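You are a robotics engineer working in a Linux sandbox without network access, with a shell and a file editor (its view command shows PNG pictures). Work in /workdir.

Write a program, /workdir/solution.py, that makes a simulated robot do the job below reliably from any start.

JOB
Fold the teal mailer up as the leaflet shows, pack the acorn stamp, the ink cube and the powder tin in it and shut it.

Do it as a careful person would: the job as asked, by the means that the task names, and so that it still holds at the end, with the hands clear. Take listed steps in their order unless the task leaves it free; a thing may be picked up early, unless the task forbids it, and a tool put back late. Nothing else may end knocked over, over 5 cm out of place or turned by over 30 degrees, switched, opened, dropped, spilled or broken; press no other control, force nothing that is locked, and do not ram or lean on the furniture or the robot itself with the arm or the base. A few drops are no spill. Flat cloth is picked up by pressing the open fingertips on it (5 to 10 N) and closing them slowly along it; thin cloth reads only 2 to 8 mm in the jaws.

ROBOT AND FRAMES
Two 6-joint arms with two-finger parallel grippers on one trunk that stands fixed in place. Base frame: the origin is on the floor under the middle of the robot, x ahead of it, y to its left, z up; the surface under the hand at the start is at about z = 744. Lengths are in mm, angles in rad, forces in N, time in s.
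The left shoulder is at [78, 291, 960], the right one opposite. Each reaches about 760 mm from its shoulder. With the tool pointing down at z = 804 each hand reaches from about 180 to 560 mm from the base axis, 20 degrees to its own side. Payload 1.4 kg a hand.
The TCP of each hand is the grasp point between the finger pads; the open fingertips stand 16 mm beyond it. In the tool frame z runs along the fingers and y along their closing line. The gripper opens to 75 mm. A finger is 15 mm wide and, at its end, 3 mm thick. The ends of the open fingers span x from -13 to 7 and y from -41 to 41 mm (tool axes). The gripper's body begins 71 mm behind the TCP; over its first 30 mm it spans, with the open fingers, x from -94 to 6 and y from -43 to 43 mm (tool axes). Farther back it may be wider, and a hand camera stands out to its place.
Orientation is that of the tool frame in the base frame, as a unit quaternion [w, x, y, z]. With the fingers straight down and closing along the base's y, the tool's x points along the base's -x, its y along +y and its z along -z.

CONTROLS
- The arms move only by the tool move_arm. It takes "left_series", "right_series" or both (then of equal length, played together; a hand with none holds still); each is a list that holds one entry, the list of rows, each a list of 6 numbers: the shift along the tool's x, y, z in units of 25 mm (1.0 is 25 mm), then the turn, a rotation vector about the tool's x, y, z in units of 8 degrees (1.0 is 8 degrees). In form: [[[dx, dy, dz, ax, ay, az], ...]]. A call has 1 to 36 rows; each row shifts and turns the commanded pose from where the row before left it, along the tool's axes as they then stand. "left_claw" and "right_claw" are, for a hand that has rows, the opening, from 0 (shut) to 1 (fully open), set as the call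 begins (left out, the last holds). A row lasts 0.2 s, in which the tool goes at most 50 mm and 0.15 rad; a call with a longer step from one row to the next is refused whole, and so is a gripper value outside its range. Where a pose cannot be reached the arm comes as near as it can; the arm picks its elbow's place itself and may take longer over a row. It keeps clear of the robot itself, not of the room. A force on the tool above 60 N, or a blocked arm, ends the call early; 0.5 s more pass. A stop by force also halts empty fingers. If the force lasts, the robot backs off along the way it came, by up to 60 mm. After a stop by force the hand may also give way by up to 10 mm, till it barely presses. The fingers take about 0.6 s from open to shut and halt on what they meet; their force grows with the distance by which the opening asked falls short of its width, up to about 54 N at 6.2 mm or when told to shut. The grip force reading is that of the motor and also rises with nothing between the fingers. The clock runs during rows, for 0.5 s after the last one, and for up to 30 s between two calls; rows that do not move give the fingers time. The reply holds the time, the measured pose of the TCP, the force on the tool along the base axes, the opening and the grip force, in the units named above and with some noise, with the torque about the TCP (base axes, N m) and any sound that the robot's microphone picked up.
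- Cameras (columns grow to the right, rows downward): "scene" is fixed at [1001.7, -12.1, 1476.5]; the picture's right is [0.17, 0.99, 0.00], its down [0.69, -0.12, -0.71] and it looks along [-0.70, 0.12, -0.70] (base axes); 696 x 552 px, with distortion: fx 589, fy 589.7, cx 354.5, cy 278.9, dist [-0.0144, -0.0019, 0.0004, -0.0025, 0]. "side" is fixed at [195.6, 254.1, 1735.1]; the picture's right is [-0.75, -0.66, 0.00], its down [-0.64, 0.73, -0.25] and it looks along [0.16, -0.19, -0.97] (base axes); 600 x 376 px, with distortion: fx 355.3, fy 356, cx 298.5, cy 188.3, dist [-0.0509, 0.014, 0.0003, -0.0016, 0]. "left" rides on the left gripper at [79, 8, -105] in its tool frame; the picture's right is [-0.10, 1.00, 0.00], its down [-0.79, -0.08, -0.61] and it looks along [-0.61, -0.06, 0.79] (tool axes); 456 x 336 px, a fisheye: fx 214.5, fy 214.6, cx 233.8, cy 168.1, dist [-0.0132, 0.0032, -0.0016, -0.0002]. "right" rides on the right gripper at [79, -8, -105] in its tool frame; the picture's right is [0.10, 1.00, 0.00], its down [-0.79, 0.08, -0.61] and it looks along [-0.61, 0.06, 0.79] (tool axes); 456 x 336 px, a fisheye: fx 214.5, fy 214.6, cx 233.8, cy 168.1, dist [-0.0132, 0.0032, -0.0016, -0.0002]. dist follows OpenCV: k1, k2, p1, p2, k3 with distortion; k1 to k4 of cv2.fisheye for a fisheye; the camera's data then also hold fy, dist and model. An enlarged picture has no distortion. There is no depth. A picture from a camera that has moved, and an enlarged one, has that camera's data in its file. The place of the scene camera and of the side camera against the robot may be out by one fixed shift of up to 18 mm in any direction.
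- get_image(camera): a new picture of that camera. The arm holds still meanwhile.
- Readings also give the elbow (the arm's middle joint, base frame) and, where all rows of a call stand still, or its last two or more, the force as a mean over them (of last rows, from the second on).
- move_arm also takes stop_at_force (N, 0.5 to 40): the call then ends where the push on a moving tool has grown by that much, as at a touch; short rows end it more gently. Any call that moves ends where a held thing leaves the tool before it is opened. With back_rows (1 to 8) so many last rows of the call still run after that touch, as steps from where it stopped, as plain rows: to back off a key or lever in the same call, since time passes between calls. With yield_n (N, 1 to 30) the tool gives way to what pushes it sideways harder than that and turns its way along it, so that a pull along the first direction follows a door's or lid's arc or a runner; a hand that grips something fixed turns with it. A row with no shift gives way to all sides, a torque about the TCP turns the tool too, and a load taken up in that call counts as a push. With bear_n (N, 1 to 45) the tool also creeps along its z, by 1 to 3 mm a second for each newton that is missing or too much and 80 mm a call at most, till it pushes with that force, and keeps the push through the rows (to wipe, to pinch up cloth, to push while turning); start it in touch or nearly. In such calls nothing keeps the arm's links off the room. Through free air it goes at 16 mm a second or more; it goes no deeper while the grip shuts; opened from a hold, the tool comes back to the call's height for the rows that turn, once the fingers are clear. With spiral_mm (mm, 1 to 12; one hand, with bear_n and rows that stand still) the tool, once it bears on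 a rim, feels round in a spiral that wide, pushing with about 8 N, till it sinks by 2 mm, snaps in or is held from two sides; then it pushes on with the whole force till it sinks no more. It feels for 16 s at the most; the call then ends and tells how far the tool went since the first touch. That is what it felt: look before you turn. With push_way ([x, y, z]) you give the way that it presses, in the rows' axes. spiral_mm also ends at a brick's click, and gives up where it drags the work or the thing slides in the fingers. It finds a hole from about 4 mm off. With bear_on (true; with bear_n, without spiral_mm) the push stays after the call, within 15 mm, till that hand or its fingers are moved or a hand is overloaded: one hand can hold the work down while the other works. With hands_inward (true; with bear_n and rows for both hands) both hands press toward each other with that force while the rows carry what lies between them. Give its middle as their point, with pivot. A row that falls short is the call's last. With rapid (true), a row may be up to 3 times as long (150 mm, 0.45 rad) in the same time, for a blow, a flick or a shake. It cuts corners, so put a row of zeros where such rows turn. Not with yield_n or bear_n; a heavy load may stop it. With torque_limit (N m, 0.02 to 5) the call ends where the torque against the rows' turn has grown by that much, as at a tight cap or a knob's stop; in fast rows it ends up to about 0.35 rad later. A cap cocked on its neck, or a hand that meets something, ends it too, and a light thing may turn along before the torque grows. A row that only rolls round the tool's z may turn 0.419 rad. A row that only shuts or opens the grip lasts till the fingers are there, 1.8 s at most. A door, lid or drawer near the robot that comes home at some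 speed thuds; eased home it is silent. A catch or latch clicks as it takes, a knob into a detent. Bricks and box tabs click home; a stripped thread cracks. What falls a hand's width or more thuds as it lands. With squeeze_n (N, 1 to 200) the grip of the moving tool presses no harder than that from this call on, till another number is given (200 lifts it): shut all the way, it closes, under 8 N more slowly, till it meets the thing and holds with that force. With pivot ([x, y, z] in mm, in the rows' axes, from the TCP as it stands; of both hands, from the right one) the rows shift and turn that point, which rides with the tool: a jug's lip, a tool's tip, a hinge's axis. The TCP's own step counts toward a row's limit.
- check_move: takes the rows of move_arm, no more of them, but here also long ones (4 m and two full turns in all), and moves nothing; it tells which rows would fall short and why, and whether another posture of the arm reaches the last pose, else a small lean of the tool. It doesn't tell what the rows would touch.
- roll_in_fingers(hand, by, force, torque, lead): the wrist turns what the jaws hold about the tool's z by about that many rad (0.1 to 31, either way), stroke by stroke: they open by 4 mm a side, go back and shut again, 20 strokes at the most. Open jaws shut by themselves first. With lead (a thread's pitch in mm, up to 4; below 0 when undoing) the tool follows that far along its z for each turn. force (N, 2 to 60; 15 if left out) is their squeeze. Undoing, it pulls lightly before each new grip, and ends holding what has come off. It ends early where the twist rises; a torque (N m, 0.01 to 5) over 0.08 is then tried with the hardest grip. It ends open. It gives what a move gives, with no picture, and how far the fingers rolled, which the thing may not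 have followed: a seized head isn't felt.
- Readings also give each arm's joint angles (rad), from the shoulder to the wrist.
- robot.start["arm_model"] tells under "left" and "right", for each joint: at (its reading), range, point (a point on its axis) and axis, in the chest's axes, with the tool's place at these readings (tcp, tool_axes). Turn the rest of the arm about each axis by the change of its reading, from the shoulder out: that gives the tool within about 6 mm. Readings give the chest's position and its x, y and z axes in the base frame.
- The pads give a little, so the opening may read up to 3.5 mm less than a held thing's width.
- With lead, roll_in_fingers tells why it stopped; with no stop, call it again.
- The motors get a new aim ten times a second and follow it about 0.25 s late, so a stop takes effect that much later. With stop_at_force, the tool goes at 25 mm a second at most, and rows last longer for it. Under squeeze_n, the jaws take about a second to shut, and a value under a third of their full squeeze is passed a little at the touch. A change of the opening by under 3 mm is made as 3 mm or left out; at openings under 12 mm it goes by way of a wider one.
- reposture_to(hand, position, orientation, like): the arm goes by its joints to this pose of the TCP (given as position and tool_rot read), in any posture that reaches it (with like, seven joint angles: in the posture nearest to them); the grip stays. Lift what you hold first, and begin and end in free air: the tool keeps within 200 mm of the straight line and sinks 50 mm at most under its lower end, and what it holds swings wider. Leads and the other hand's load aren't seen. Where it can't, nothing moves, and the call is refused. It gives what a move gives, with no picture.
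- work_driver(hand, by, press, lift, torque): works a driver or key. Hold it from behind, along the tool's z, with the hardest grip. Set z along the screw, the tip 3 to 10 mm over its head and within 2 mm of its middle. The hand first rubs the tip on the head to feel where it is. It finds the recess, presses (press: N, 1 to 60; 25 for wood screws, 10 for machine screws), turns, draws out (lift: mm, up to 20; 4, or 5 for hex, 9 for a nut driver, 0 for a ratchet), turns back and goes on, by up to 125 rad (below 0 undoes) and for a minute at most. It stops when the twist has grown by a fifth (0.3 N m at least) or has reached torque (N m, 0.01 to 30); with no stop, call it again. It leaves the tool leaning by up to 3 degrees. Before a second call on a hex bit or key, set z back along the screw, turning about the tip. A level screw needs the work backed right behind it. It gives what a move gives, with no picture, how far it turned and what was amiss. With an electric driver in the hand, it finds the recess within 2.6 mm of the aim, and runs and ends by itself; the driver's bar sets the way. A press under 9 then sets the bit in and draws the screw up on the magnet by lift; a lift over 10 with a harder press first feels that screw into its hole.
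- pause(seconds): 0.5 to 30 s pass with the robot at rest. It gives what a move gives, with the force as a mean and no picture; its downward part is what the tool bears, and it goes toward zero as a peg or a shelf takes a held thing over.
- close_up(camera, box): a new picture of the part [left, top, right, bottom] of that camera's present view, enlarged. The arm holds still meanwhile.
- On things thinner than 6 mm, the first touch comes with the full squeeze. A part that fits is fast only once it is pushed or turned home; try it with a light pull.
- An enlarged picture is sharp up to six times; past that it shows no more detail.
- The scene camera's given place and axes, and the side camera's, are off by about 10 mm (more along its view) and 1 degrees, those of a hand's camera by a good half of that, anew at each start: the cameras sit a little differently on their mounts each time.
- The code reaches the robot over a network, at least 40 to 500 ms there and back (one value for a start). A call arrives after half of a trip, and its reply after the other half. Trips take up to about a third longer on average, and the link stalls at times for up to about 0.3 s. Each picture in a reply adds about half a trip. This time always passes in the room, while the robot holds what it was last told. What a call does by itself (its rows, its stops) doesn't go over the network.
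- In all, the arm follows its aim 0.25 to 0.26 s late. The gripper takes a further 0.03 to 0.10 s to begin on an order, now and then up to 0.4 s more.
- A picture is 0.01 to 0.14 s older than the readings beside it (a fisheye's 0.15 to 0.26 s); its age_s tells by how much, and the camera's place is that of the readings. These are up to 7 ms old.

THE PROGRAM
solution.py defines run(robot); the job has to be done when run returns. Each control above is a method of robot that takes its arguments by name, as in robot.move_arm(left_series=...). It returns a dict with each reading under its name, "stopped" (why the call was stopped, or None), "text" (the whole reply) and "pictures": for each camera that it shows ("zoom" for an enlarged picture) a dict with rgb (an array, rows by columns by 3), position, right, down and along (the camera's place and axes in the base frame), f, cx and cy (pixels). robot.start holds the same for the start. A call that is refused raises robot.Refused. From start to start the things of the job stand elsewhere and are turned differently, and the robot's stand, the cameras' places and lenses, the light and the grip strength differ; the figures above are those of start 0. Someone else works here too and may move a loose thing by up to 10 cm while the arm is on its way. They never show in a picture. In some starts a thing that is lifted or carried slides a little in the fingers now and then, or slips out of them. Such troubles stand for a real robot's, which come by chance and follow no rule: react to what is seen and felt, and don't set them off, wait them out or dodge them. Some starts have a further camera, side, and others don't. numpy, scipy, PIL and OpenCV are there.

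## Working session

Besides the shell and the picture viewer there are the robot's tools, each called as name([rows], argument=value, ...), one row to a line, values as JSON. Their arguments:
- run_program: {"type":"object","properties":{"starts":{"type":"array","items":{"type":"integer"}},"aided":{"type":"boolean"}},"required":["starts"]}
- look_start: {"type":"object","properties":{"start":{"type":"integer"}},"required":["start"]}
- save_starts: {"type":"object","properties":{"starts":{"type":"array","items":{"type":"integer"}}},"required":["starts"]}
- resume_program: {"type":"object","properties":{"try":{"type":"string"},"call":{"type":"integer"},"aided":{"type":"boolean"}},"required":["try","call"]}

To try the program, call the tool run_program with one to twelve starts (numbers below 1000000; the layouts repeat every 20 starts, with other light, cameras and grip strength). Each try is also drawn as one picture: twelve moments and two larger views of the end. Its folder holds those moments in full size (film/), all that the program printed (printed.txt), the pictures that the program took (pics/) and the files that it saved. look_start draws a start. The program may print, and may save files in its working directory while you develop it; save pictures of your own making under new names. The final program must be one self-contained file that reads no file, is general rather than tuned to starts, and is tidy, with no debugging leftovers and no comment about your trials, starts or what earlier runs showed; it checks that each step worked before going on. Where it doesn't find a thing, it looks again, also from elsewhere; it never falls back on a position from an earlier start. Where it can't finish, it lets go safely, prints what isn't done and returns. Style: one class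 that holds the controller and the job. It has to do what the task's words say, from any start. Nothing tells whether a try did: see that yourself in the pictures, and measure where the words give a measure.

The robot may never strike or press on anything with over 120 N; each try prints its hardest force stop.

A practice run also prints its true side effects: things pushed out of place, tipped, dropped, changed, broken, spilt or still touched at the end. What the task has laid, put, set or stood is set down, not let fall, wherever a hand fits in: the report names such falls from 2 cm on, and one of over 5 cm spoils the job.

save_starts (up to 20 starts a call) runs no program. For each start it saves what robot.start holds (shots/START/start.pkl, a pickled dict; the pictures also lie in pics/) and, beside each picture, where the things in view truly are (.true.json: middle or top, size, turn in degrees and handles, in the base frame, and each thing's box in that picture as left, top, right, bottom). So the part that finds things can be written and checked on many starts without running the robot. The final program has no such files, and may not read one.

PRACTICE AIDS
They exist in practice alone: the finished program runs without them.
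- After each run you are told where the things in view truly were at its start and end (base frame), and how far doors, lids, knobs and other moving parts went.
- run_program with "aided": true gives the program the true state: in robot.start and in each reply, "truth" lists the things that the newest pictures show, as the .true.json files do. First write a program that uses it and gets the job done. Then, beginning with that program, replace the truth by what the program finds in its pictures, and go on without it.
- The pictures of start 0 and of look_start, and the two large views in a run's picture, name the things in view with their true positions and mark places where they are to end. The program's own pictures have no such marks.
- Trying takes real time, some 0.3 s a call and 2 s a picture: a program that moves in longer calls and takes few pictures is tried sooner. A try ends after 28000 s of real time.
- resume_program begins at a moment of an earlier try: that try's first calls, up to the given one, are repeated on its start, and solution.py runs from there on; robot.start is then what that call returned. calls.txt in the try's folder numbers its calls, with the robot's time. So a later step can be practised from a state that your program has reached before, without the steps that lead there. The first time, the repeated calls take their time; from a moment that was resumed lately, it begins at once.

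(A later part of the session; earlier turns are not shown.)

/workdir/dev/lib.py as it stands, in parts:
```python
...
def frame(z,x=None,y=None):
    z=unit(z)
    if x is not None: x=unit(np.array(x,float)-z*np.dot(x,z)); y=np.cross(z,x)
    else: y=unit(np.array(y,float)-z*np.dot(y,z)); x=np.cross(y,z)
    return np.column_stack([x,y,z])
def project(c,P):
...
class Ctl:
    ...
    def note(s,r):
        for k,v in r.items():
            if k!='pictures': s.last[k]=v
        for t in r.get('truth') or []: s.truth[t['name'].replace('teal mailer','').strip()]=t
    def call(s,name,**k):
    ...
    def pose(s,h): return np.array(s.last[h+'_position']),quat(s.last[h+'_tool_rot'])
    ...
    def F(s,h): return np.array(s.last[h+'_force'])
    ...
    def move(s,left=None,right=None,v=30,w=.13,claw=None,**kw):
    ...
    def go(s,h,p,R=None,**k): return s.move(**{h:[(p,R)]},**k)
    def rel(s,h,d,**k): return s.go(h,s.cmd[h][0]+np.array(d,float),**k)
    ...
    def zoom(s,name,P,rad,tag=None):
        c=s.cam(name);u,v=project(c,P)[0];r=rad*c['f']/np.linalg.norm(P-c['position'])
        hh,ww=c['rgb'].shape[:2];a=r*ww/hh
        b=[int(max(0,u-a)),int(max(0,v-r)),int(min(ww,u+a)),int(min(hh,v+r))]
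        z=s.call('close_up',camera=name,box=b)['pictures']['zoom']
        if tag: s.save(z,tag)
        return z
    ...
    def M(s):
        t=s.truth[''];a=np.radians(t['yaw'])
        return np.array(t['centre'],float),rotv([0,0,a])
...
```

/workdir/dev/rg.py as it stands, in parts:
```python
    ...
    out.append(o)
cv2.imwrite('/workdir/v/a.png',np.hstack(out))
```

```bash
cd /workdir
cat > dev/top.py <<'E'
from lib import *
import json,glob
ims=[];S=.4
for s in range(20):
    st=pickle.load(open(f'/workdir/shots/{s}/start.pkl','rb'))
    al={}
    for f in glob.glob(f'/workdir/shots/{s}/pics/*.true.json'):
        for x in json.load(open(f))['things']: al[x['name']]=x
    z=al['teal mailer']['centre'][2]
    Y,X=np.meshgrid(np.arange(600,-500,-1/S),np.arange(950,0,-1/S))
    P=np.stack([X,Y,0*X+z],-1).reshape(-1,3);o=None
    for n in('side','scene'):
        c=st['pictures'][n];uv=project(c,P).reshape(*X.shape,2).astype('f4')
        w=cv2.remap(c['rgb'][:,:,::-1],uv[...,0],uv[...,1],cv2.INTER_LINEAR)
        if o is None:o=w
        else: o=np.where((w.sum(2)>o.sum(2)*1.6)[...,None],w,o)
    px=lambda x,y:(int((600-y)*S),int((950-x)*S))
    for y in(300,-300): cv2.circle(o,px(60,y),int(480*S),(0,0,255),1)
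    cv2.putText(o,str(s),(5,25),0,.9,(0,255,255),2);ims.append(o)
cv2.imwrite('/workdir/v/a.png',np.vstack([np.hstack(ims[i*5:i*5+5]) for i in range(4)]))
E
cd dev && python3 top.py
```

```text
(no output)
```

View /workdir/v/a.png

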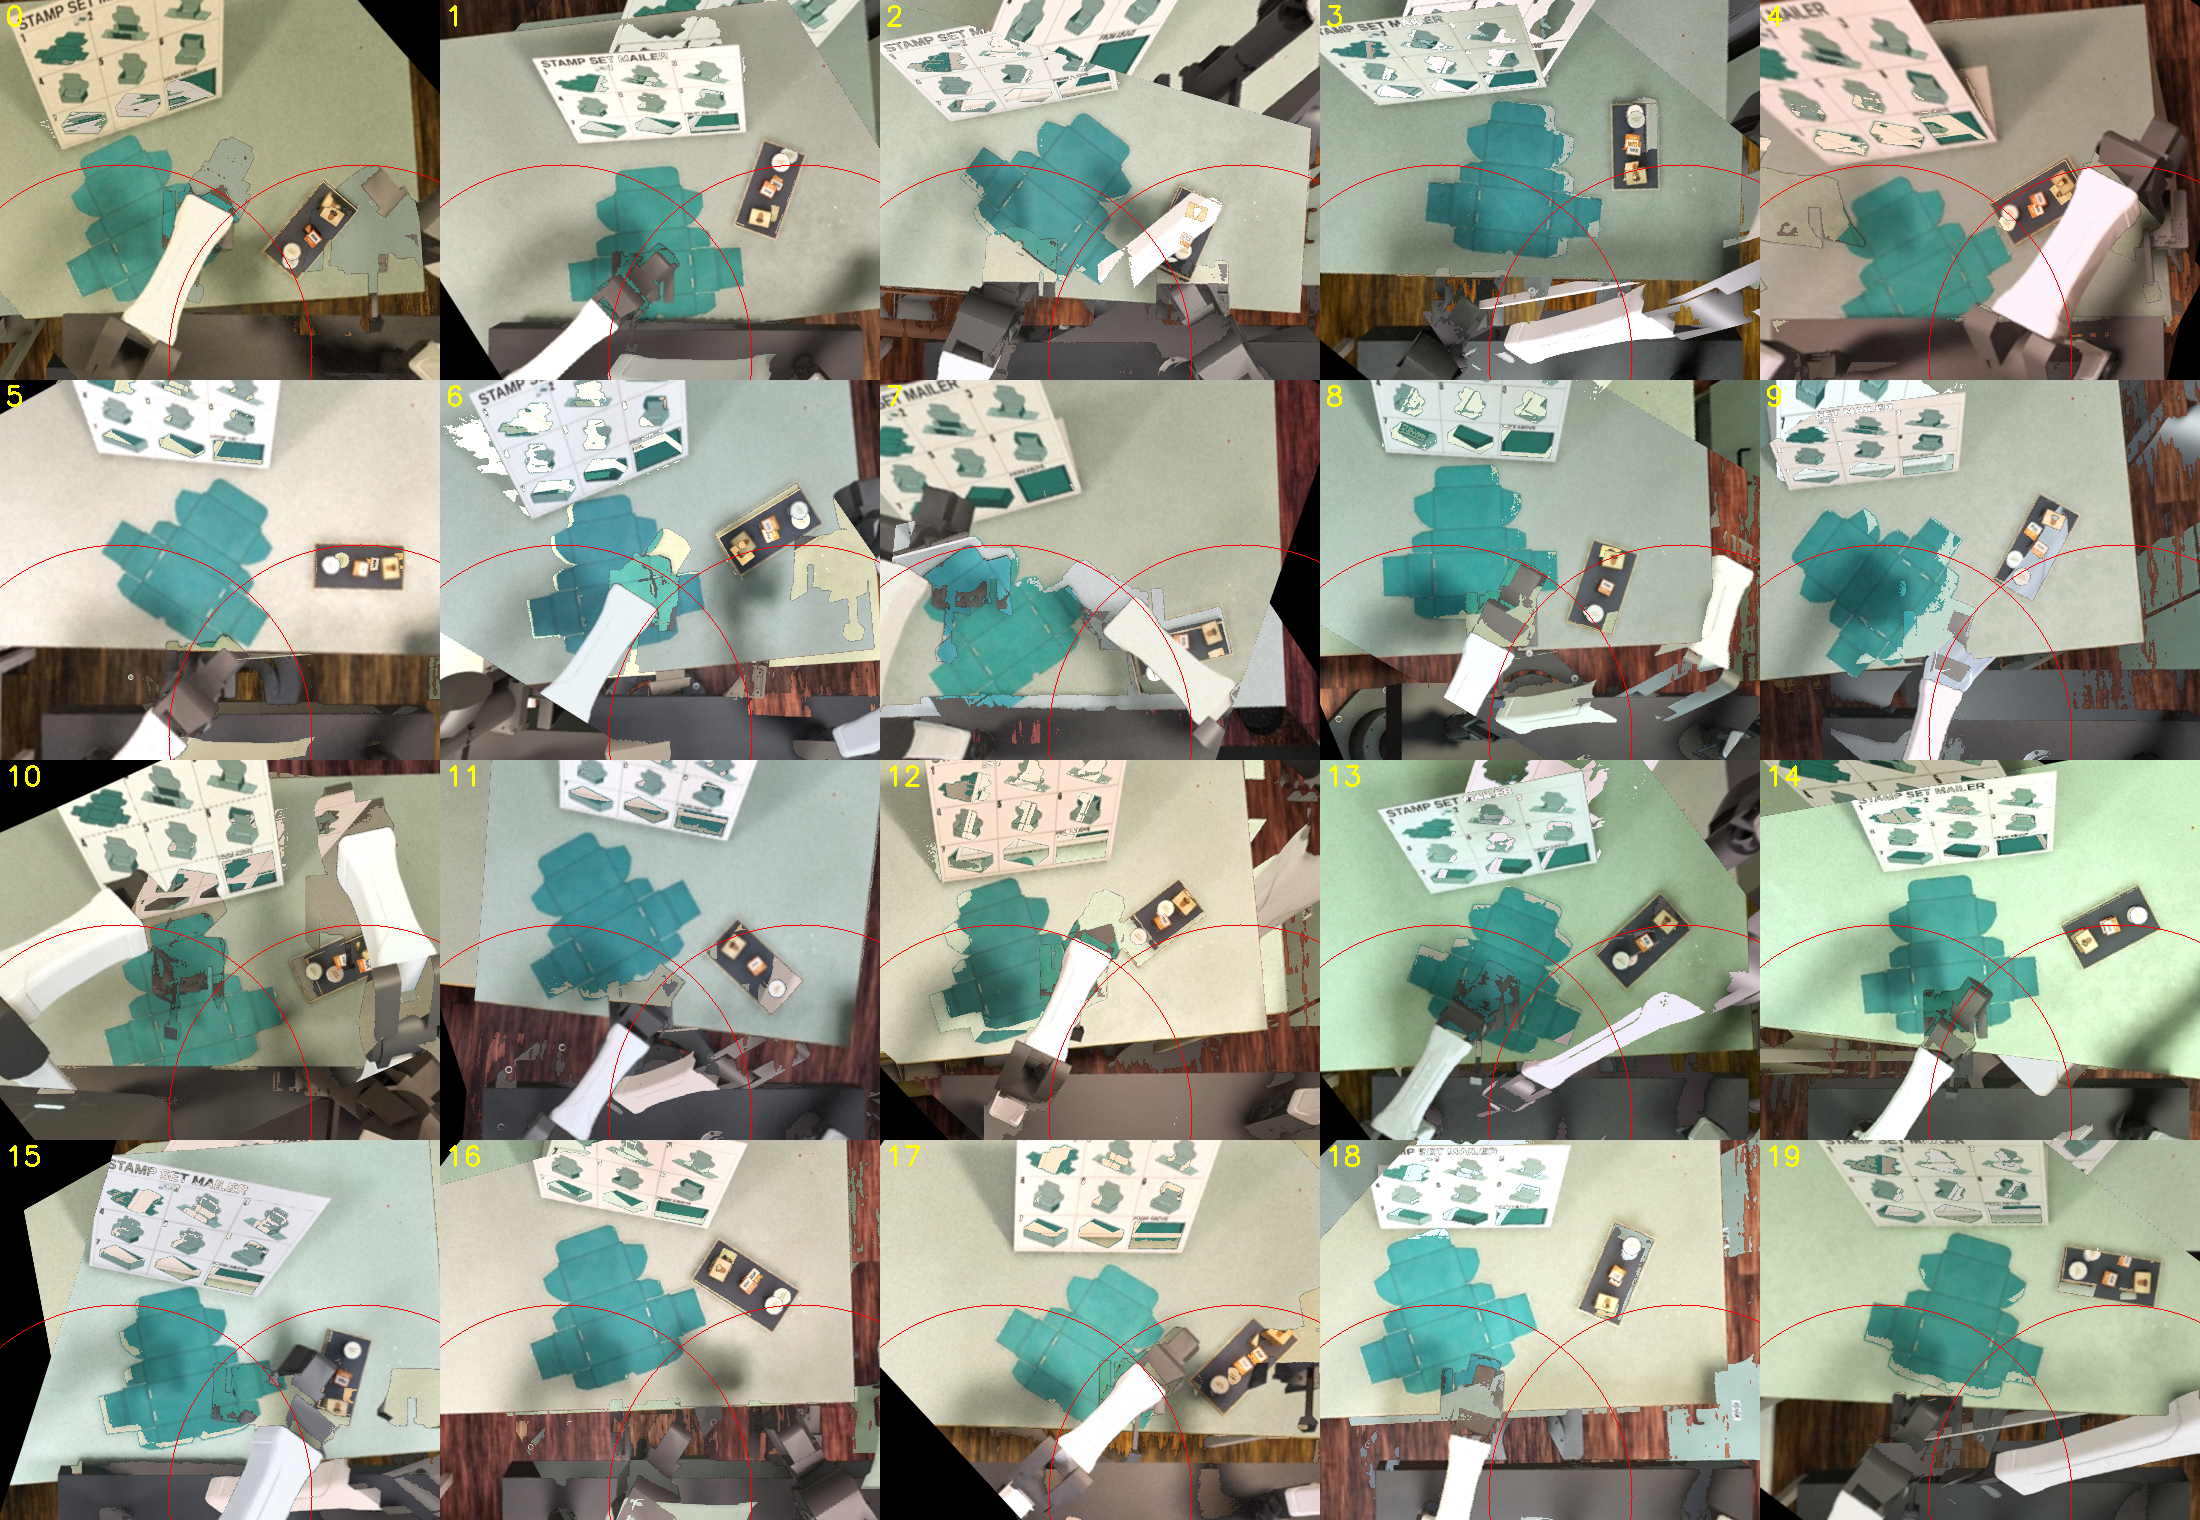

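```bash
cd /workdir
cat > dev/exp.py <<'E'
from lib import *
def run(robot):
    c=Ctl(robot)
    C,Q=c.M();W=lambda *p:C+Q@np.array(p,float)
    Rr=Q@frame([-.6,0,-1],x=[.1,-1,0]);tr=np.array([0,0,16.])
    Rl=Q@frame([0,.2,-1],x=[-1,0,0]);tl=np.array([0,-37.5,16.])
    def tp(): p,R=c.pose('left');return Q.T@(p+R@tl-C)
    def tip(*p,**k): c.go('left',W(*p)-Rl@tl,Rl,**k)
    def sl(tag): print(tag,tp(),Q.T@c.F('left'),c.truth["front wall"]["now"],c.truth['']['centre'],c.truth['']['tilt'],(c.last['stopped'] or '')[:30])
    X=-40;Y=-111.5
    c.move(right=[(W(75,35,30)-Rr@tr,Rr)],left=[(W(X,Y-8,20)-Rl@tl,Rl)],claw={'left':1,'right':0})
    c.rel('right',[0,0,-45],v=5,stop_at_force=6)
    c.move(right=[c.cmd['right']]*6,bear_n=35,bear_on=True,push_way=(Rr.T@[0,0,-1]).tolist())
    c.rel('left',[0,0,-30],v=5,stop_at_force=6);z=tp()[2];sl('touch')
    c.move(left=[(W(X,Y-8,z+5)-Rl@tl,Rl),(W(X,Y-5,z)-Rl@tl,Rl),(W(X,Y+12,z)-Rl@tl,Rl),(W(X,Y+34,z+2)-Rl@tl,Rl)],v=4);sl('push')
    for th,d in((10,34),(20,28),(35,20),(50,14)):
        t=np.radians(th);tip(X,-54-57.5*np.cos(t)+d*np.cos(t),z+57.5*np.sin(t)-7*np.sin(t),v=2);sl(th)
    tip(X,-115,z+35,v=3);tip(X,-130,z+25);sl('back')
    Rl=Q@frame([0,.55,-1],x=[-1,0,0]);tl=np.array([0,0,16.])
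    tip(X,-125,z+12,claw=0);tip(X,-115,z+4,v=4);sl('low')
    def arc(a,b,r=42):
        c.move(left=[(W(X,-54-r*np.cos(t),z+2+r*np.sin(t))-Rl@tl,Rl) for t in np.radians(np.linspace(a,b,int(abs(a-b)/8)+2))],v=8)
    arc(5,90);sl('90');arc(90,20);sl('  out')
    arc(20,130);sl('130')
    for a in(150,165,175,185): arc(a-15,a);sl(a)
    c.zoom('scene',W(-20,-40,20),130,'c')
    arc(180,45);sl('  out')
    c.zoom('scene',W(-20,-40,20),130,'c')
    tip(X,-100,90);Rl=Q@frame([0,0,-1],x=[-1,0,0]);tip(X,-30,90);tip(X,-30,40)
    for y in(-70,-80,-90,-97): tip(X,y,40-(-y-70)*.7,v=5);sl('rev');tip(X,-40,40,v=5);sl('  out')
E
```

```text
(no output)
```

run_program(starts=[14], aided=true)

```text
start 14: the program ran to its end; ended at 72 s after 34 calls; force stops 0; side effects: so mailer is still touched; picture: runs/014_start14/film.png
truly, at the start (base frame, mm): teal mailer middle [374.0, 121.0, 737.0], turned -84.0 degrees; acorn stamp middle [485.0, -214.0, 753.0], turned 34.0 degrees; teal mailer inside top [378.0, 121.0, 738.0], turned -84.0 degrees; ink cube middle [522.0, -275.0, 751.0], turned 20.0 degrees; powder tin middle [549.0, -341.0, 752.0], turned 38.0 degrees; teal mailer front wall middle [292.0, 112.0, 737.0], turned to 0.0 degrees (shut 90.0, open 0.0); teal mailer right front ear middle [305.0, -3.0, 737.0], turned to -0.0 degrees (shut 90.0, open 0.0); teal mailer right outer wall middle [387.0, -3.0, 737.0], turned to -0.0 degrees (shut 90.0, open 0.0); teal mailer back wall middle [457.0, 130.0, 737.0], turned to -0.0 degrees (shut 90.0, open 0.0); teal mailer right wall top middle [390.0, -36.0, 737.0], turned to 0.0 degrees (shut 90.0, open 0.0); teal mailer left front ear middle [280.0, 228.0, 737.0], turned to -0.0 degrees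 (shut 90.0, open 0.0); teal mailer left outer wall middle [361.0, 245.0, 737.0], turned to -0.0 degrees (shut 90.0, open 0.0); teal mailer right back ear middle [467.0, 14.0, 737.0], turned to 0.0 degrees (shut 90.0, open 0.0); teal mailer right inner wall middle [394.0, -67.0, 737.0], turned to 0.0 degrees (shut 90.0, open 0.0); teal mailer left wall top middle [357.0, 277.0, 737.0], turned to 0.0 degrees (shut 90.0, open 0.0); teal mailer left back ear middle [443.0, 245.0, 737.0], turned to 0.0 degrees (shut 90.0, open 0.0)
truly, at the end (base frame, mm): teal mailer middle [378.0, 129.0, 737.0], turned -87.0 degrees; acorn stamp middle [485.0, -214.0, 753.0], turned 34.0 degrees; teal mailer inside top [382.0, 129.0, 738.0], turned -87.0 degrees; ink cube middle [522.0, -275.0, 751.0], turned 20.0 degrees; powder tin middle [549.0, -341.0, 752.0], turned 38.0 degrees; teal mailer right outer wall middle [385.0, 4.0, 737.0], turned to 0.0 degrees (shut 90.0, open 0.0); teal mailer right back ear middle [466.0, 17.0, 737.0], turned to 0.0 degrees (shut 90.0, open 0.0); teal mailer front wall middle [296.0, 124.0, 737.0], turned to 0.5 degrees (shut 90.0, open 0.0); teal mailer right wall top middle [386.0, -29.0, 737.0], turned to -0.0 degrees (shut 90.0, open 0.0); teal mailer back wall middle [461.0, 133.0, 737.0], turned to 0.0 degrees (shut 90.0, open 0.0); teal mailer left front ear middle [291.0, 240.0, 737.0], turned to 0.0 degrees (shut 90.0, open 0.0); teal mailer left outer wall middle [372.0, 253.0, 737.0], turned to 0.0 degrees (shut 90.0, open 0.0); teal mailer right inner wall middle [388.0, -60.0, 737.0], turned to -0.0 degrees (shut 90.0, open 0.0); teal mailer right front ear middle [303.0, 8.0, 737.0], turned to -0.0 degrees (shut 90.0, open 0.0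); teal mailer right lid wing middle [549.0, 31.0, 737.0], turned to 0.0 degrees (shut 90.0, open 0.0); teal mailer left wall top middle [370.0, 286.0, 737.0], turned to -0.0 degrees (shut 90.0, open 0.0)
truly, parts that move: teal mailer front wall turns from 90 (shut) to 0 (open) degrees: 0 at the start, 0 to 6.1 on the way, 0.5 at the end; teal mailer right front ear turns from 90 (shut) to 0 (open) degrees: -0 at the start, -0 to -0 on the way, -0 at the end; teal mailer right outer wall turns from 90 (shut) to 0 (open) degrees: -0 at the start, -0 to -0 on the way, 0 at the end; teal mailer back wall turns from 90 (shut) to 0 (open) degrees: -0 at the start, -0 to -0 on the way, 0 at the end; teal mailer right wall top turns from 90 (shut) to 0 (open) degrees: 0 at the start, 0 to 0 on the way, -0 at the end; teal mailer left front ear turns from 90 (shut) to 0 (open) degrees: -0 at the start, -0 to -0 on the way, 0 at the end; teal mailer left outer wall turns from 90 (shut) to 0 (open) degrees: -0 at the start, -0 to -0 on the way, 0 at the end; teal mailer right back ear turns from 90 (shut) to 0 (open) degrees: 0 at the start, 0 to 0 on the way, 0 at the end
touch [ -40.  -120.7    0.2] [1.4 0.9 1.7] -0.0 [374.0, 121.0, 737.0] 0 stopped in row 6 (left hand): 
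push [ -48.7 -102.9    1.6] [-1.7 -7.2  1.5] 2.0 [378.0, 124.0, 737.0] 0 
10 [ -49.6 -101.2    6.9] [-0.  -6.  -2.7] 6.1 [379.0, 125.0, 737.0] 0 
20 [-39.4 -82.6  15.7] [ 0.8  1.9 -1.5] 0.5 [379.0, 125.0, 737.0] 0 
35 [-39.3 -85.5  26.8] [ 0.7  0.9 -1.7] 0.5 [379.0, 125.0, 737.0] 0 
50 [-39.1 -82.6  36.5] [ 1.4  0.6 -0.7] 0.5 [379.0, 125.0, 737.0] 0 
back [ -40.  -130.7   23.4] [ 0.4 -0.5  1.1] 0.5 [379.0, 126.0, 737.0] 0 
low [ -41.  -107.7    6.6] [ 0.9 -1.2  1.9] 0.5 [379.0, 126.0, 737.0] 0 
90 [-40.1 -43.3  42.8] [-1.4 -1.  -0.4] 0.5 [379.0, 126.0, 737.0] 0 
  out [-39.5 -84.7  17.6] [0.5 0.6 1.4] 0.5 [379.0, 126.0, 737.0] 0 
130 [-41.2 -18.3  30.2] [-0.6 -1.4  2.3] 0.5 [379.0, 126.0, 737.0] 0 
150 [-40.6  -9.1  18.8] [-1.2 -1.8  0.3] 0.5 [379.0, 127.0, 737.0] 0 
165 [-40.3  -5.9   8.5] [0.  0.  1.5] 0.5 [378.0, 127.0, 737.0] 0 
175 [-40.8  -5.3   3.4] [-1.2 -7.4 12.5] 0.5 [378.0, 127.0, 737.0] 0 
185 [-41.9  -5.9   0.8] [  3.3 -16.3  30.9] 0.5 [378.0, 127.0, 737.0] 0 
  out [-39.5 -74.7  32.3] [-0.4 -0.1  0.7] 0.5 [378.0, 127.0, 737.0] 0 
rev [-41.3 -59.4  38.7] [ 0.5  2.2 -1.2] 0.5 [378.0, 127.0, 737.0] 0 
  out [-40.  -29.3  36.6] [-1.3 -1.6  0. ] 0.5 [378.0, 128.0, 737.0] 0 
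rev [-40.7 -69.5  31.4] [ 0.6  0.7 -0.8] 0.5 [378.0, 128.0, 737.0] 0 
  out [-39.9 -29.7  36.8] [-1.2 -1.7  0.6] 0.5 [378.0, 128.0, 737.0] 0 
rev [-41.5 -79.5  25.9] [ 0.6  1.1 -1.1] 0.5 [378.0, 128.0, 737.0] 0 
  out [-40.  -29.8  36.6] [-1.9 -3.3  0.1] 0.5 [378.0, 128.0, 737.0] 0 
rev [-41.9 -88.1  20.9] [-0.4  1.3 -0.6] 0.5 [378.0, 128.0, 737.0] 0 
  out [-40.1 -29.6  36.2] [-1.1 -3.   0.8] 0.5 [378.0, 129.0, 737.0] 0
```

```bash
cd /workdir; ls; ls dev runs; cat dev/lib.py; cat dev/kin.py
```

```text
dev
pics
runs
shots
solution.py
start0
v
dev:
__pycache__
e1.py
exp.py
kin.py
lib.py
mont.py
reach.py
rect.py
rg.py
stiff.py
top.py

runs:
002_start5
003_start5
004_start0
005_start0
006_start14
007_start14
008_start14
009_start14
010_start14
011_start14
012_start14
013_start14
014_start14
import numpy as np, cv2, pickle, os
from kin import *
np.set_printoptions(precision=1,suppress=True,linewidth=200)
def unit(v): v=np.array(v,float); return v/np.linalg.norm(v)
def frame(z,x=None,y=None):
    z=unit(z)
    if x is not None: x=unit(np.array(x,float)-z*np.dot(x,z)); y=np.cross(z,x)
    else: y=unit(np.array(y,float)-z*np.dot(y,z)); x=np.cross(y,z)
    return np.column_stack([x,y,z])
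def project(c,P):
    P=np.atleast_2d(P)-c['position']
    x,y,z=P@c['right'],P@c['down'],P@c['along']
    m=c.get('model');d=c.get('dist')
    if m=='fisheye':
        r=np.hypot(x,y)+1e-9;t=np.arctan2(r,z);t2=t*t
        k=t*(1+t2*(d[0]+t2*(d[1]+t2*(d[2]+t2*d[3]))))/r
        a,b=x*k,y*k
    else:
        a,b=x/z,y/z
        if m=='radial':
            r2=a*a+b*b;k=1+r2*(d[0]+r2*(d[1]+r2*d[4]))
            a,b=a*k+2*d[2]*a*b+d[3]*(r2+2*a*a),b*k+d[2]*(r2+2*b*b)+2*d[3]*a*b
    return np.column_stack([c['f']*a+c['cx'],c.get('fy',c['f'])*b+c['cy']])
H=('left','right')
class Ctl:
    def __init__(s,robot,start=None):
        s.r=robot;st=start or robot.start;s.start=st;s.last=dict(robot.start)
        s.arm={h:Arm(st['arm_model'][h],np.array(st['chest position'])) for h in H}
        s.cmd={h:s.pose(h) for h in H};s.n=0;s.truth={};s.note(robot.start);s.ns=0
    def __getstate__(s):
        d=dict(s.__dict__);d.pop('r');return d
    def note(s,r):
        for k,v in r.items():
            if k!='pictures': s.last[k]=v
        for t in r.get('truth') or []: s.truth[t['name'].replace('teal mailer','').strip()]=t
    def call(s,name,**k):
        r=getattr(s.r,name)(**k);s.n+=1;s.note(r);return r
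    def pose(s,h): return np.array(s.last[h+'_position']),quat(s.last[h+'_tool_rot'])
    def q(s,h): return np.array(s.last[h+'_joint angles'])[[0,1,3,4,5,6]]
    def F(s,h): return np.array(s.last[h+'_force'])
    def interp(s,h,way,v,w):
        p,R=s.cmd[h];out=[]
        for p1,R1 in way:
            p1=np.array(p1,float);R1=R if R1 is None else R1
            d=logr(R1@R.T);n=max(1,int(np.ceil(max(np.linalg.norm(p1-p)/v,np.linalg.norm(d)/w)-1e-6)))
            out+=[(p+(p1-p)*i/n,rotv(d*i/n)@R) for i in range(1,n+1)];p,R=p1,R1
        return out
    def move(s,left=None,right=None,v=30,w=.13,claw=None,**kw):
        paths={h:s.interp(h,x,v,w) for h,x in(('left',left),('right',right)) if x is not None}
        n=max(map(len,paths.values()))
        for h,P in paths.items():
            P+=[P[-1]]*(n-len(P))
            q=s.q(h);bad=0
            for p,R in P:
                q,e=s.arm[h].ik(p,R,q);bad=max(bad,e)
            if bad>1: print('!! unreachable',h,round(bad,1),np.round(q,2).tolist())
        for i in range(0,n,36):
            a=dict(kw)
            for h,P in paths.items():
                p,R=s.cmd[h];rows=[]
                for p1,R1 in P[i:i+36]:
                    rows.append(np.r_[R.T@(p1-p)/25,np.degrees(logr(R.T@R1))/8].tolist());p,R=p1,R1
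                a[h+'_series']=[rows];s.cmd[h]=(p,R)
                if claw is not None: a[h+'_claw']=claw[h] if isinstance(claw,dict) else claw
            r=s.call('move_arm',**a)
            if r['stopped']:
                for h in paths: s.cmd[h]=s.pose(h)
                break
        return r
    def go(s,h,p,R=None,**k): return s.move(**{h:[(p,R)]},**k)
    def rel(s,h,d,**k): return s.go(h,s.cmd[h][0]+np.array(d,float),**k)
    def show(s,h,tag=''):
        p,R=s.pose(h)
        print(f'[{s.n}] {tag} t={s.last["clock"]}',h,p,'err',p-s.cmd[h][0],np.degrees(logr(R@s.cmd[h][1].T)),'F',s.F(h),'gap',s.last[h+'_finger_gap'],s.last['stopped'] or '')
    def cam(s,name):
        c=s.start['pictures'][name]
        if name in H:
            p0,R0=np.array(s.start[name+'_position']),quat(s.start[name+'_tool_rot']);p,R=s.pose(name);Q=R@R0.T
            c=dict(c,position=p+Q@(c['position']-p0),right=Q@c['right'],down=Q@c['down'],along=Q@c['along'])
        return c
    def zoom(s,name,P,rad,tag=None):
        c=s.cam(name);u,v=project(c,P)[0];r=rad*c['f']/np.linalg.norm(P-c['position'])
        hh,ww=c['rgb'].shape[:2];a=r*ww/hh
        b=[int(max(0,u-a)),int(max(0,v-r)),int(min(ww,u+a)),int(min(hh,v+r))]
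        z=s.call('close_up',camera=name,box=b)['pictures']['zoom']
        if tag: s.save(z,tag)
        return z
    def image(s,name,tag=None):
        z=s.call('get_image',camera=name)['pictures'][name]
        if tag: s.save(z,tag)
        return z
    def save(s,z,tag):
        s.ns+=1;cv2.imwrite(f's{s.ns:03d}_{tag}.png',z['rgb'][:,:,::-1])
        pickle.dump((z,dict(s.last)),open(f's{s.ns:03d}_{tag}.pkl','wb'))
    def M(s):
        t=s.truth[''];a=np.radians(t['yaw'])
        return np.array(t['centre'],float),rotv([0,0,a])
    def ang(s,tag=''):
        d={''.join(w[0] for w in k.split()):round(t['now']) for k,t in s.truth.items() if 'now' in t and abs(t['now'])>.6}
        t=s.truth[''];print('   ',tag,t['centre'],t['yaw'],t['tilt'],d)
import numpy as np
from scipy.spatial.transform import Rotation as Rot

def rotv(v): return Rot.from_rotvec(v).as_matrix()
def logr(R): return Rot.from_matrix(R).as_rotvec()
def quat(q): return Rot.from_quat([q[1],q[2],q[3],q[0]]).as_matrix()
def axrot(a,t):
    K=np.array([[0,-a[2],a[1]],[a[2],0,-a[0]],[-a[1],a[0],0]])
    return np.eye(3)+np.sin(t)*K+(1-np.cos(t))*K@K
class Arm:
    def __init__(s,m,chest):
        i=[0,1,3,4,5,6]
        s.at=np.array(m['at'])[i];s.rng=np.array(m['range'])[i]
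        s.pt=np.array(m['point'])[i]+chest;s.ax=np.array(m['axis'])[i];s.ax/=np.linalg.norm(s.ax,axis=1)[:,None]
        s.tcp=np.array(m['tcp'])+chest
        s.R0=Rot.from_matrix(np.array(m['tool_axes']).T).as_matrix()
    def fk(s,q,full=False):
        R=np.eye(3);t=np.zeros(3);P=[];A=[]
        for k in range(6):
            P.append(R@s.pt[k]+t);A.append(R@s.ax[k])
            Q=axrot(s.ax[k],q[k]-s.at[k])
            t=t+R@(s.pt[k]-Q@s.pt[k]);R=R@Q
        p=R@s.tcp+t
        if full: return p,R@s.R0,np.array(P),np.array(A)
        return p,R@s.R0
    def jac(s,q):
        p,R,P,A=s.fk(q,True)
        return p,R,np.vstack([np.cross(A,p-P).T,A.T])
    def ik(s,p,R,q,n=40):
        q=np.array(q,float)
        for _ in range(n):
            p0,R0,J=s.jac(q)
            e=np.r_[p-p0,200*logr(R@R0.T)];J[3:]*=200
            if np.linalg.norm(e)<.05: break
            d=np.linalg.solve(J.T@J+100*np.eye(6),J.T@e)
            d*=min(1,.5/np.abs(d).max())
            q=np.clip(q+d,s.rng[:,0],s.rng[:,1])
        p0,R0=s.fk(q)
        return q,np.linalg.norm(np.r_[p-p0,200*logr(R@R0.T)])
```

View /workdir/start0/pics/000_scene.png

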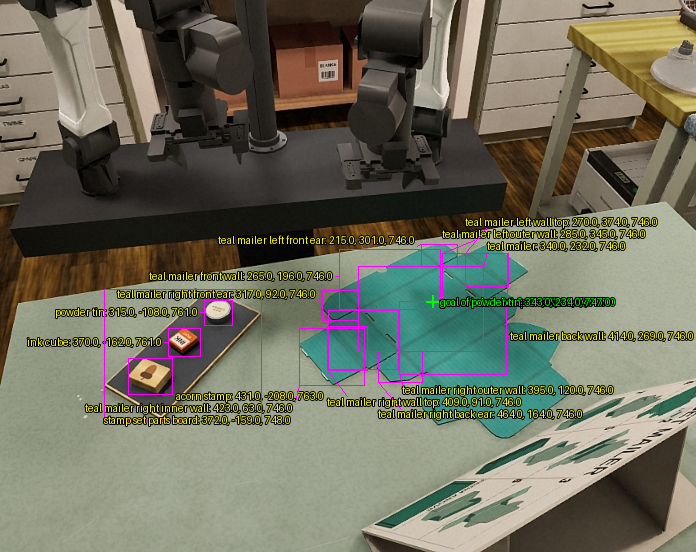

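```bash
cd /workdir; cat solution.py; cat dev/exp.py; ls v; cat dev/mont.py; ls runs/014_start14; cat shots/14/pics/*scene*.true.json | head -c 5000
```

```text
import sys
sys.path.insert(0,'/workdir/dev')
from exp import run
from lib import *
def run(robot):
    c=Ctl(robot)
    C,Q=c.M();W=lambda *p:C+Q@np.array(p,float)
    Rr=Q@frame([-.6,0,-1],x=[.1,-1,0]);tr=np.array([0,0,16.])
    Rl=Q@frame([0,.2,-1],x=[-1,0,0]);tl=np.array([0,-37.5,16.])
    def tp(): p,R=c.pose('left');return Q.T@(p+R@tl-C)
    def tip(*p,**k): c.go('left',W(*p)-Rl@tl,Rl,**k)
    def sl(tag): print(tag,tp(),Q.T@c.F('left'),c.truth["front wall"]["now"],c.truth['']['centre'],c.truth['']['tilt'],(c.last['stopped'] or '')[:30])
    X=-40;Y=-111.5
    c.move(right=[(W(75,35,30)-Rr@tr,Rr)],left=[(W(X,Y-8,20)-Rl@tl,Rl)],claw={'left':1,'right':0})
    c.rel('right',[0,0,-45],v=5,stop_at_force=6)
    c.move(right=[c.cmd['right']]*6,bear_n=35,bear_on=True,push_way=(Rr.T@[0,0,-1]).tolist())
    c.rel('left',[0,0,-30],v=5,stop_at_force=6);z=tp()[2];sl('touch')
    c.move(left=[(W(X,Y-8,z+5)-Rl@tl,Rl),(W(X,Y-5,z)-Rl@tl,Rl),(W(X,Y+12,z)-Rl@tl,Rl),(W(X,Y+34,z+2)-Rl@tl,Rl)],v=4);sl('push')
    for th,d in((10,34),(20,28),(35,20),(50,14)):
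        t=np.radians(th);tip(X,-54-57.5*np.cos(t)+d*np.cos(t),z+57.5*np.sin(t)-7*np.sin(t),v=2);sl(th)
    tip(X,-115,z+35,v=3);tip(X,-130,z+25);sl('back')
    Rl=Q@frame([0,.55,-1],x=[-1,0,0]);tl=np.array([0,0,16.])
    tip(X,-125,z+12,claw=0);tip(X,-115,z+4,v=4);sl('low')
    def arc(a,b,r=42):
        c.move(left=[(W(X,-54-r*np.cos(t),z+2+r*np.sin(t))-Rl@tl,Rl) for t in np.radians(np.linspace(a,b,int(abs(a-b)/8)+2))],v=8)
    arc(5,90);sl('90');arc(90,20);sl('  out')
    arc(20,130);sl('130')
    for a in(150,165,175,185): arc(a-15,a);sl(a)
    c.zoom('scene',W(-20,-40,20),130,'c')
    arc(180,45);sl('  out')
    c.zoom('scene',W(-20,-40,20),130,'c')
    tip(X,-100,90);Rl=Q@frame([0,0,-1],x=[-1,0,0]);tip(X,-30,90);tip(X,-30,40)
    for y in(-70,-80,-90,-97): tip(X,y,40-(-y-70)*.7,v=5);sl('rev');tip(X,-40,40,v=5);sl('  out')
a.png
blank.png
leaf.png
m1.png
m2.png
rect.png
rect_raw.png
import sys,glob,cv2,numpy as np,os
# usage: mont.py [run|-] [pattern] [cols] [width] [gamma]
a=sys.argv[1:]+[None]*5
run=sorted(glob.glob('/workdir/runs/*'),key=lambda x:int(os.path.basename(x).split('_')[0]))[-1] if a[0] in(None,'-') else glob.glob(f'/workdir/runs/{a[0]}_*')[0]
fs=sorted(f for p in (a[1] or 's*').split(',') for f in glob.glob(f'{run}/{p}.png'));cols=int(a[2] or 3);W=int(a[3] or 520);g=float(a[4] or .75)
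ims=[]
for f in fs:
    im=cv2.imread(f);k=min(W/im.shape[1],W*.78/im.shape[0]);im=cv2.resize(im,None,fx=k,fy=k,interpolation=cv2.INTER_AREA if k<1 else cv2.INTER_CUBIC)
    im=(255*(im/255)**g).astype('u1');o=np.zeros((int(W*.78)+1,W+1,3),'u1');o[:im.shape[0],:im.shape[1]]=im
    cv2.putText(o,os.path.basename(f)[:-4],(3,14),0,.5,(0,0,255),2);ims.append(o)
cols=min(cols,len(ims))
while len(ims)%cols: ims.append(0*ims[0])
cv2.imwrite('/workdir/v/a.png',np.vstack([np.hstack(ims[i:i+cols]) for i in range(0,len(ims),cols)]));print(run,len(fs))
calls.txt
film
film.png
pics
printed.txt
s001_c.pkl
s001_c.png
s002_c.pkl
s002_c.png
solution.py
{"time_s": 0.0, "things": [{"name": "teal mailer", "centre": [374.0, 121.0, 737.0], "size": [191.0, 108.0, 3.0], "yaw": -84.0, "tilt": 0, "foot_top_z": [735.0, 738.0], "box": [272, 204, 374, 302]}, {"name": "acorn stamp", "centre": [485.0, -214.0, 753.0], "size": [50.0, 38.0, 20.0], "yaw": 34.0, "tilt": 0, "foot_top_z": [743.0, 763.0], "box": [435, 378, 479, 422]}, {"name": "teal mailer inside", "top": [378.0, 121.0, 738.0], "size": [147.0, 81.0], "yaw": -84.0}, {"name": "ink cube", "centre": [522.0, -275.0, 751.0], "size": [36.0, 36.0, 17.0], "yaw": 20.0, "tilt": 0, "foot_top_z": [743.0, 760.0], "box": [479, 414, 519, 453]}, {"name": "powder tin", "centre": [549.0, -341.0, 752.0], "size": [43.0, 43.0, 18.0], "yaw": 38.0, "tilt": 0, "foot_top_z": [743.0, 760.0], "box": [521, 455, 556, 491]}, {"name": "teal mailer front wall", "centre": [292.0, 112.0, 737.0], "moves": "turns", "axis": [-0.1, 0.99, 0.0], "pivot": [320.0, 115.0, 737.0], "now": 0.0, "shut_open": [90.0, 0.0], "box": [240, 220, 308, 311]}, {"name": "teal mailer right front ear", "centre": [305.0, -3.0, 737.0], "handles": [[311.0, -21.0, 737.0]], "moves": "turns", "axis": [-0.99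, -0.1, 0.0], "pivot": [300.0, 20.0, 737.0], "now": -0.0, "shut_open": [90.0, 0.0], "box": [274, 300, 316, 333]}, {"name": "teal mailer right outer wall", "centre": [387.0, -3.0, 737.0], "moves": "turns", "axis": [-0.99, -0.1, 0.0], "pivot": [384.0, 26.0, 737.0], "now": -0.0, "shut_open": [90.0, 0.0], "box": [309, 282, 389, 331]}, {"name": "teal mailer back wall", "centre": [457.0, 130.0, 737.0], "moves": "turns", "axis": [0.1, -0.99, 0.0], "pivot": [428.0, 127.0, 737.0], "now": -0.0, "shut_open": [90.0, 0.0], "box": [333, 196, 407, 281]}, {"name": "teal mailer right wall top", "centre": [390.0, -36.0, 737.0], "moves": "turns", "axis": [-0.99, -0.1, 0.0], "pivot": [390.0, -32.0, 737.0], "now": 0.0, "shut_open": [90.0, 0.0], "box": [323, 310, 387, 333]}, {"name": "teal mailer left front ear", "centre": [280.0, 228.0, 737.0], "handles": [[282.0, 247.0, 737.0]], "moves": "turns", "axis": [0.99, 0.1, 0.0], "pivot": [281.0, 204.0, 737.0], "now": -0.0, "shut_open": [90.0, 0.0], "box": [238, 202, 271, 229]}, {"name": "teal mailer left outer wall", "centre": [361.0, 245.0, 737.0], "moves": "turns", "axis": [0.99, 0.1, 0.0], "pivot": [364.0, 216.0, 737.0], "now": -0.0, "shut_open": [90.0, 0.0], "box": [261, 182, 332, 220]}, {"name": "teal mailer right back ear", "centre": [467.0, 14.0, 737.0], "handles": [[465.0, -5.0, 737.0]], "moves": "turns", "axis": [-0.99, -0.1, 0.0], "pivot": [467.0, 38.0, 737.0], "now": 0.0, "shut_open": [90.0, 0.0], "box": [375, 271, 410, 304]}, {"name": "teal mailer right inner wall", "centre": [394.0, -67.0, 737.0], "handles": [[396.0, -88.0, 737.0]], "moves": "turns", "axis": [-0.99, -0.1, 0.0], "pivot": [391.0, -39.0, 737.0], "now": 0.0, "shut_open": [90.0, 0.0], "box": [325, 313, 401, 362]}, {"name": "teal mailer left wall top", "centre": [357.0, 277.0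, 737.0], "moves": "turns", "axis": [0.99, 0.1, 0.0], "pivot": [358.0, 274.0, 737.0], "now": 0.0, "shut_open": [90.0, 0.0], "box": [263, 181, 319, 196]}, {"name": "teal mailer left back ear", "centre": [443.0, 245.0, 737.0], "handles": [[437.0, 263.0, 737.0]], "moves": "turns", "axis": [0.99, 0.1, 0.0], "pivot": [447.0, 222.0, 737.0], "now": 0.0, "shut_open": [90.0, 0.0], "box": [326, 181, 363, 204]}]}
```

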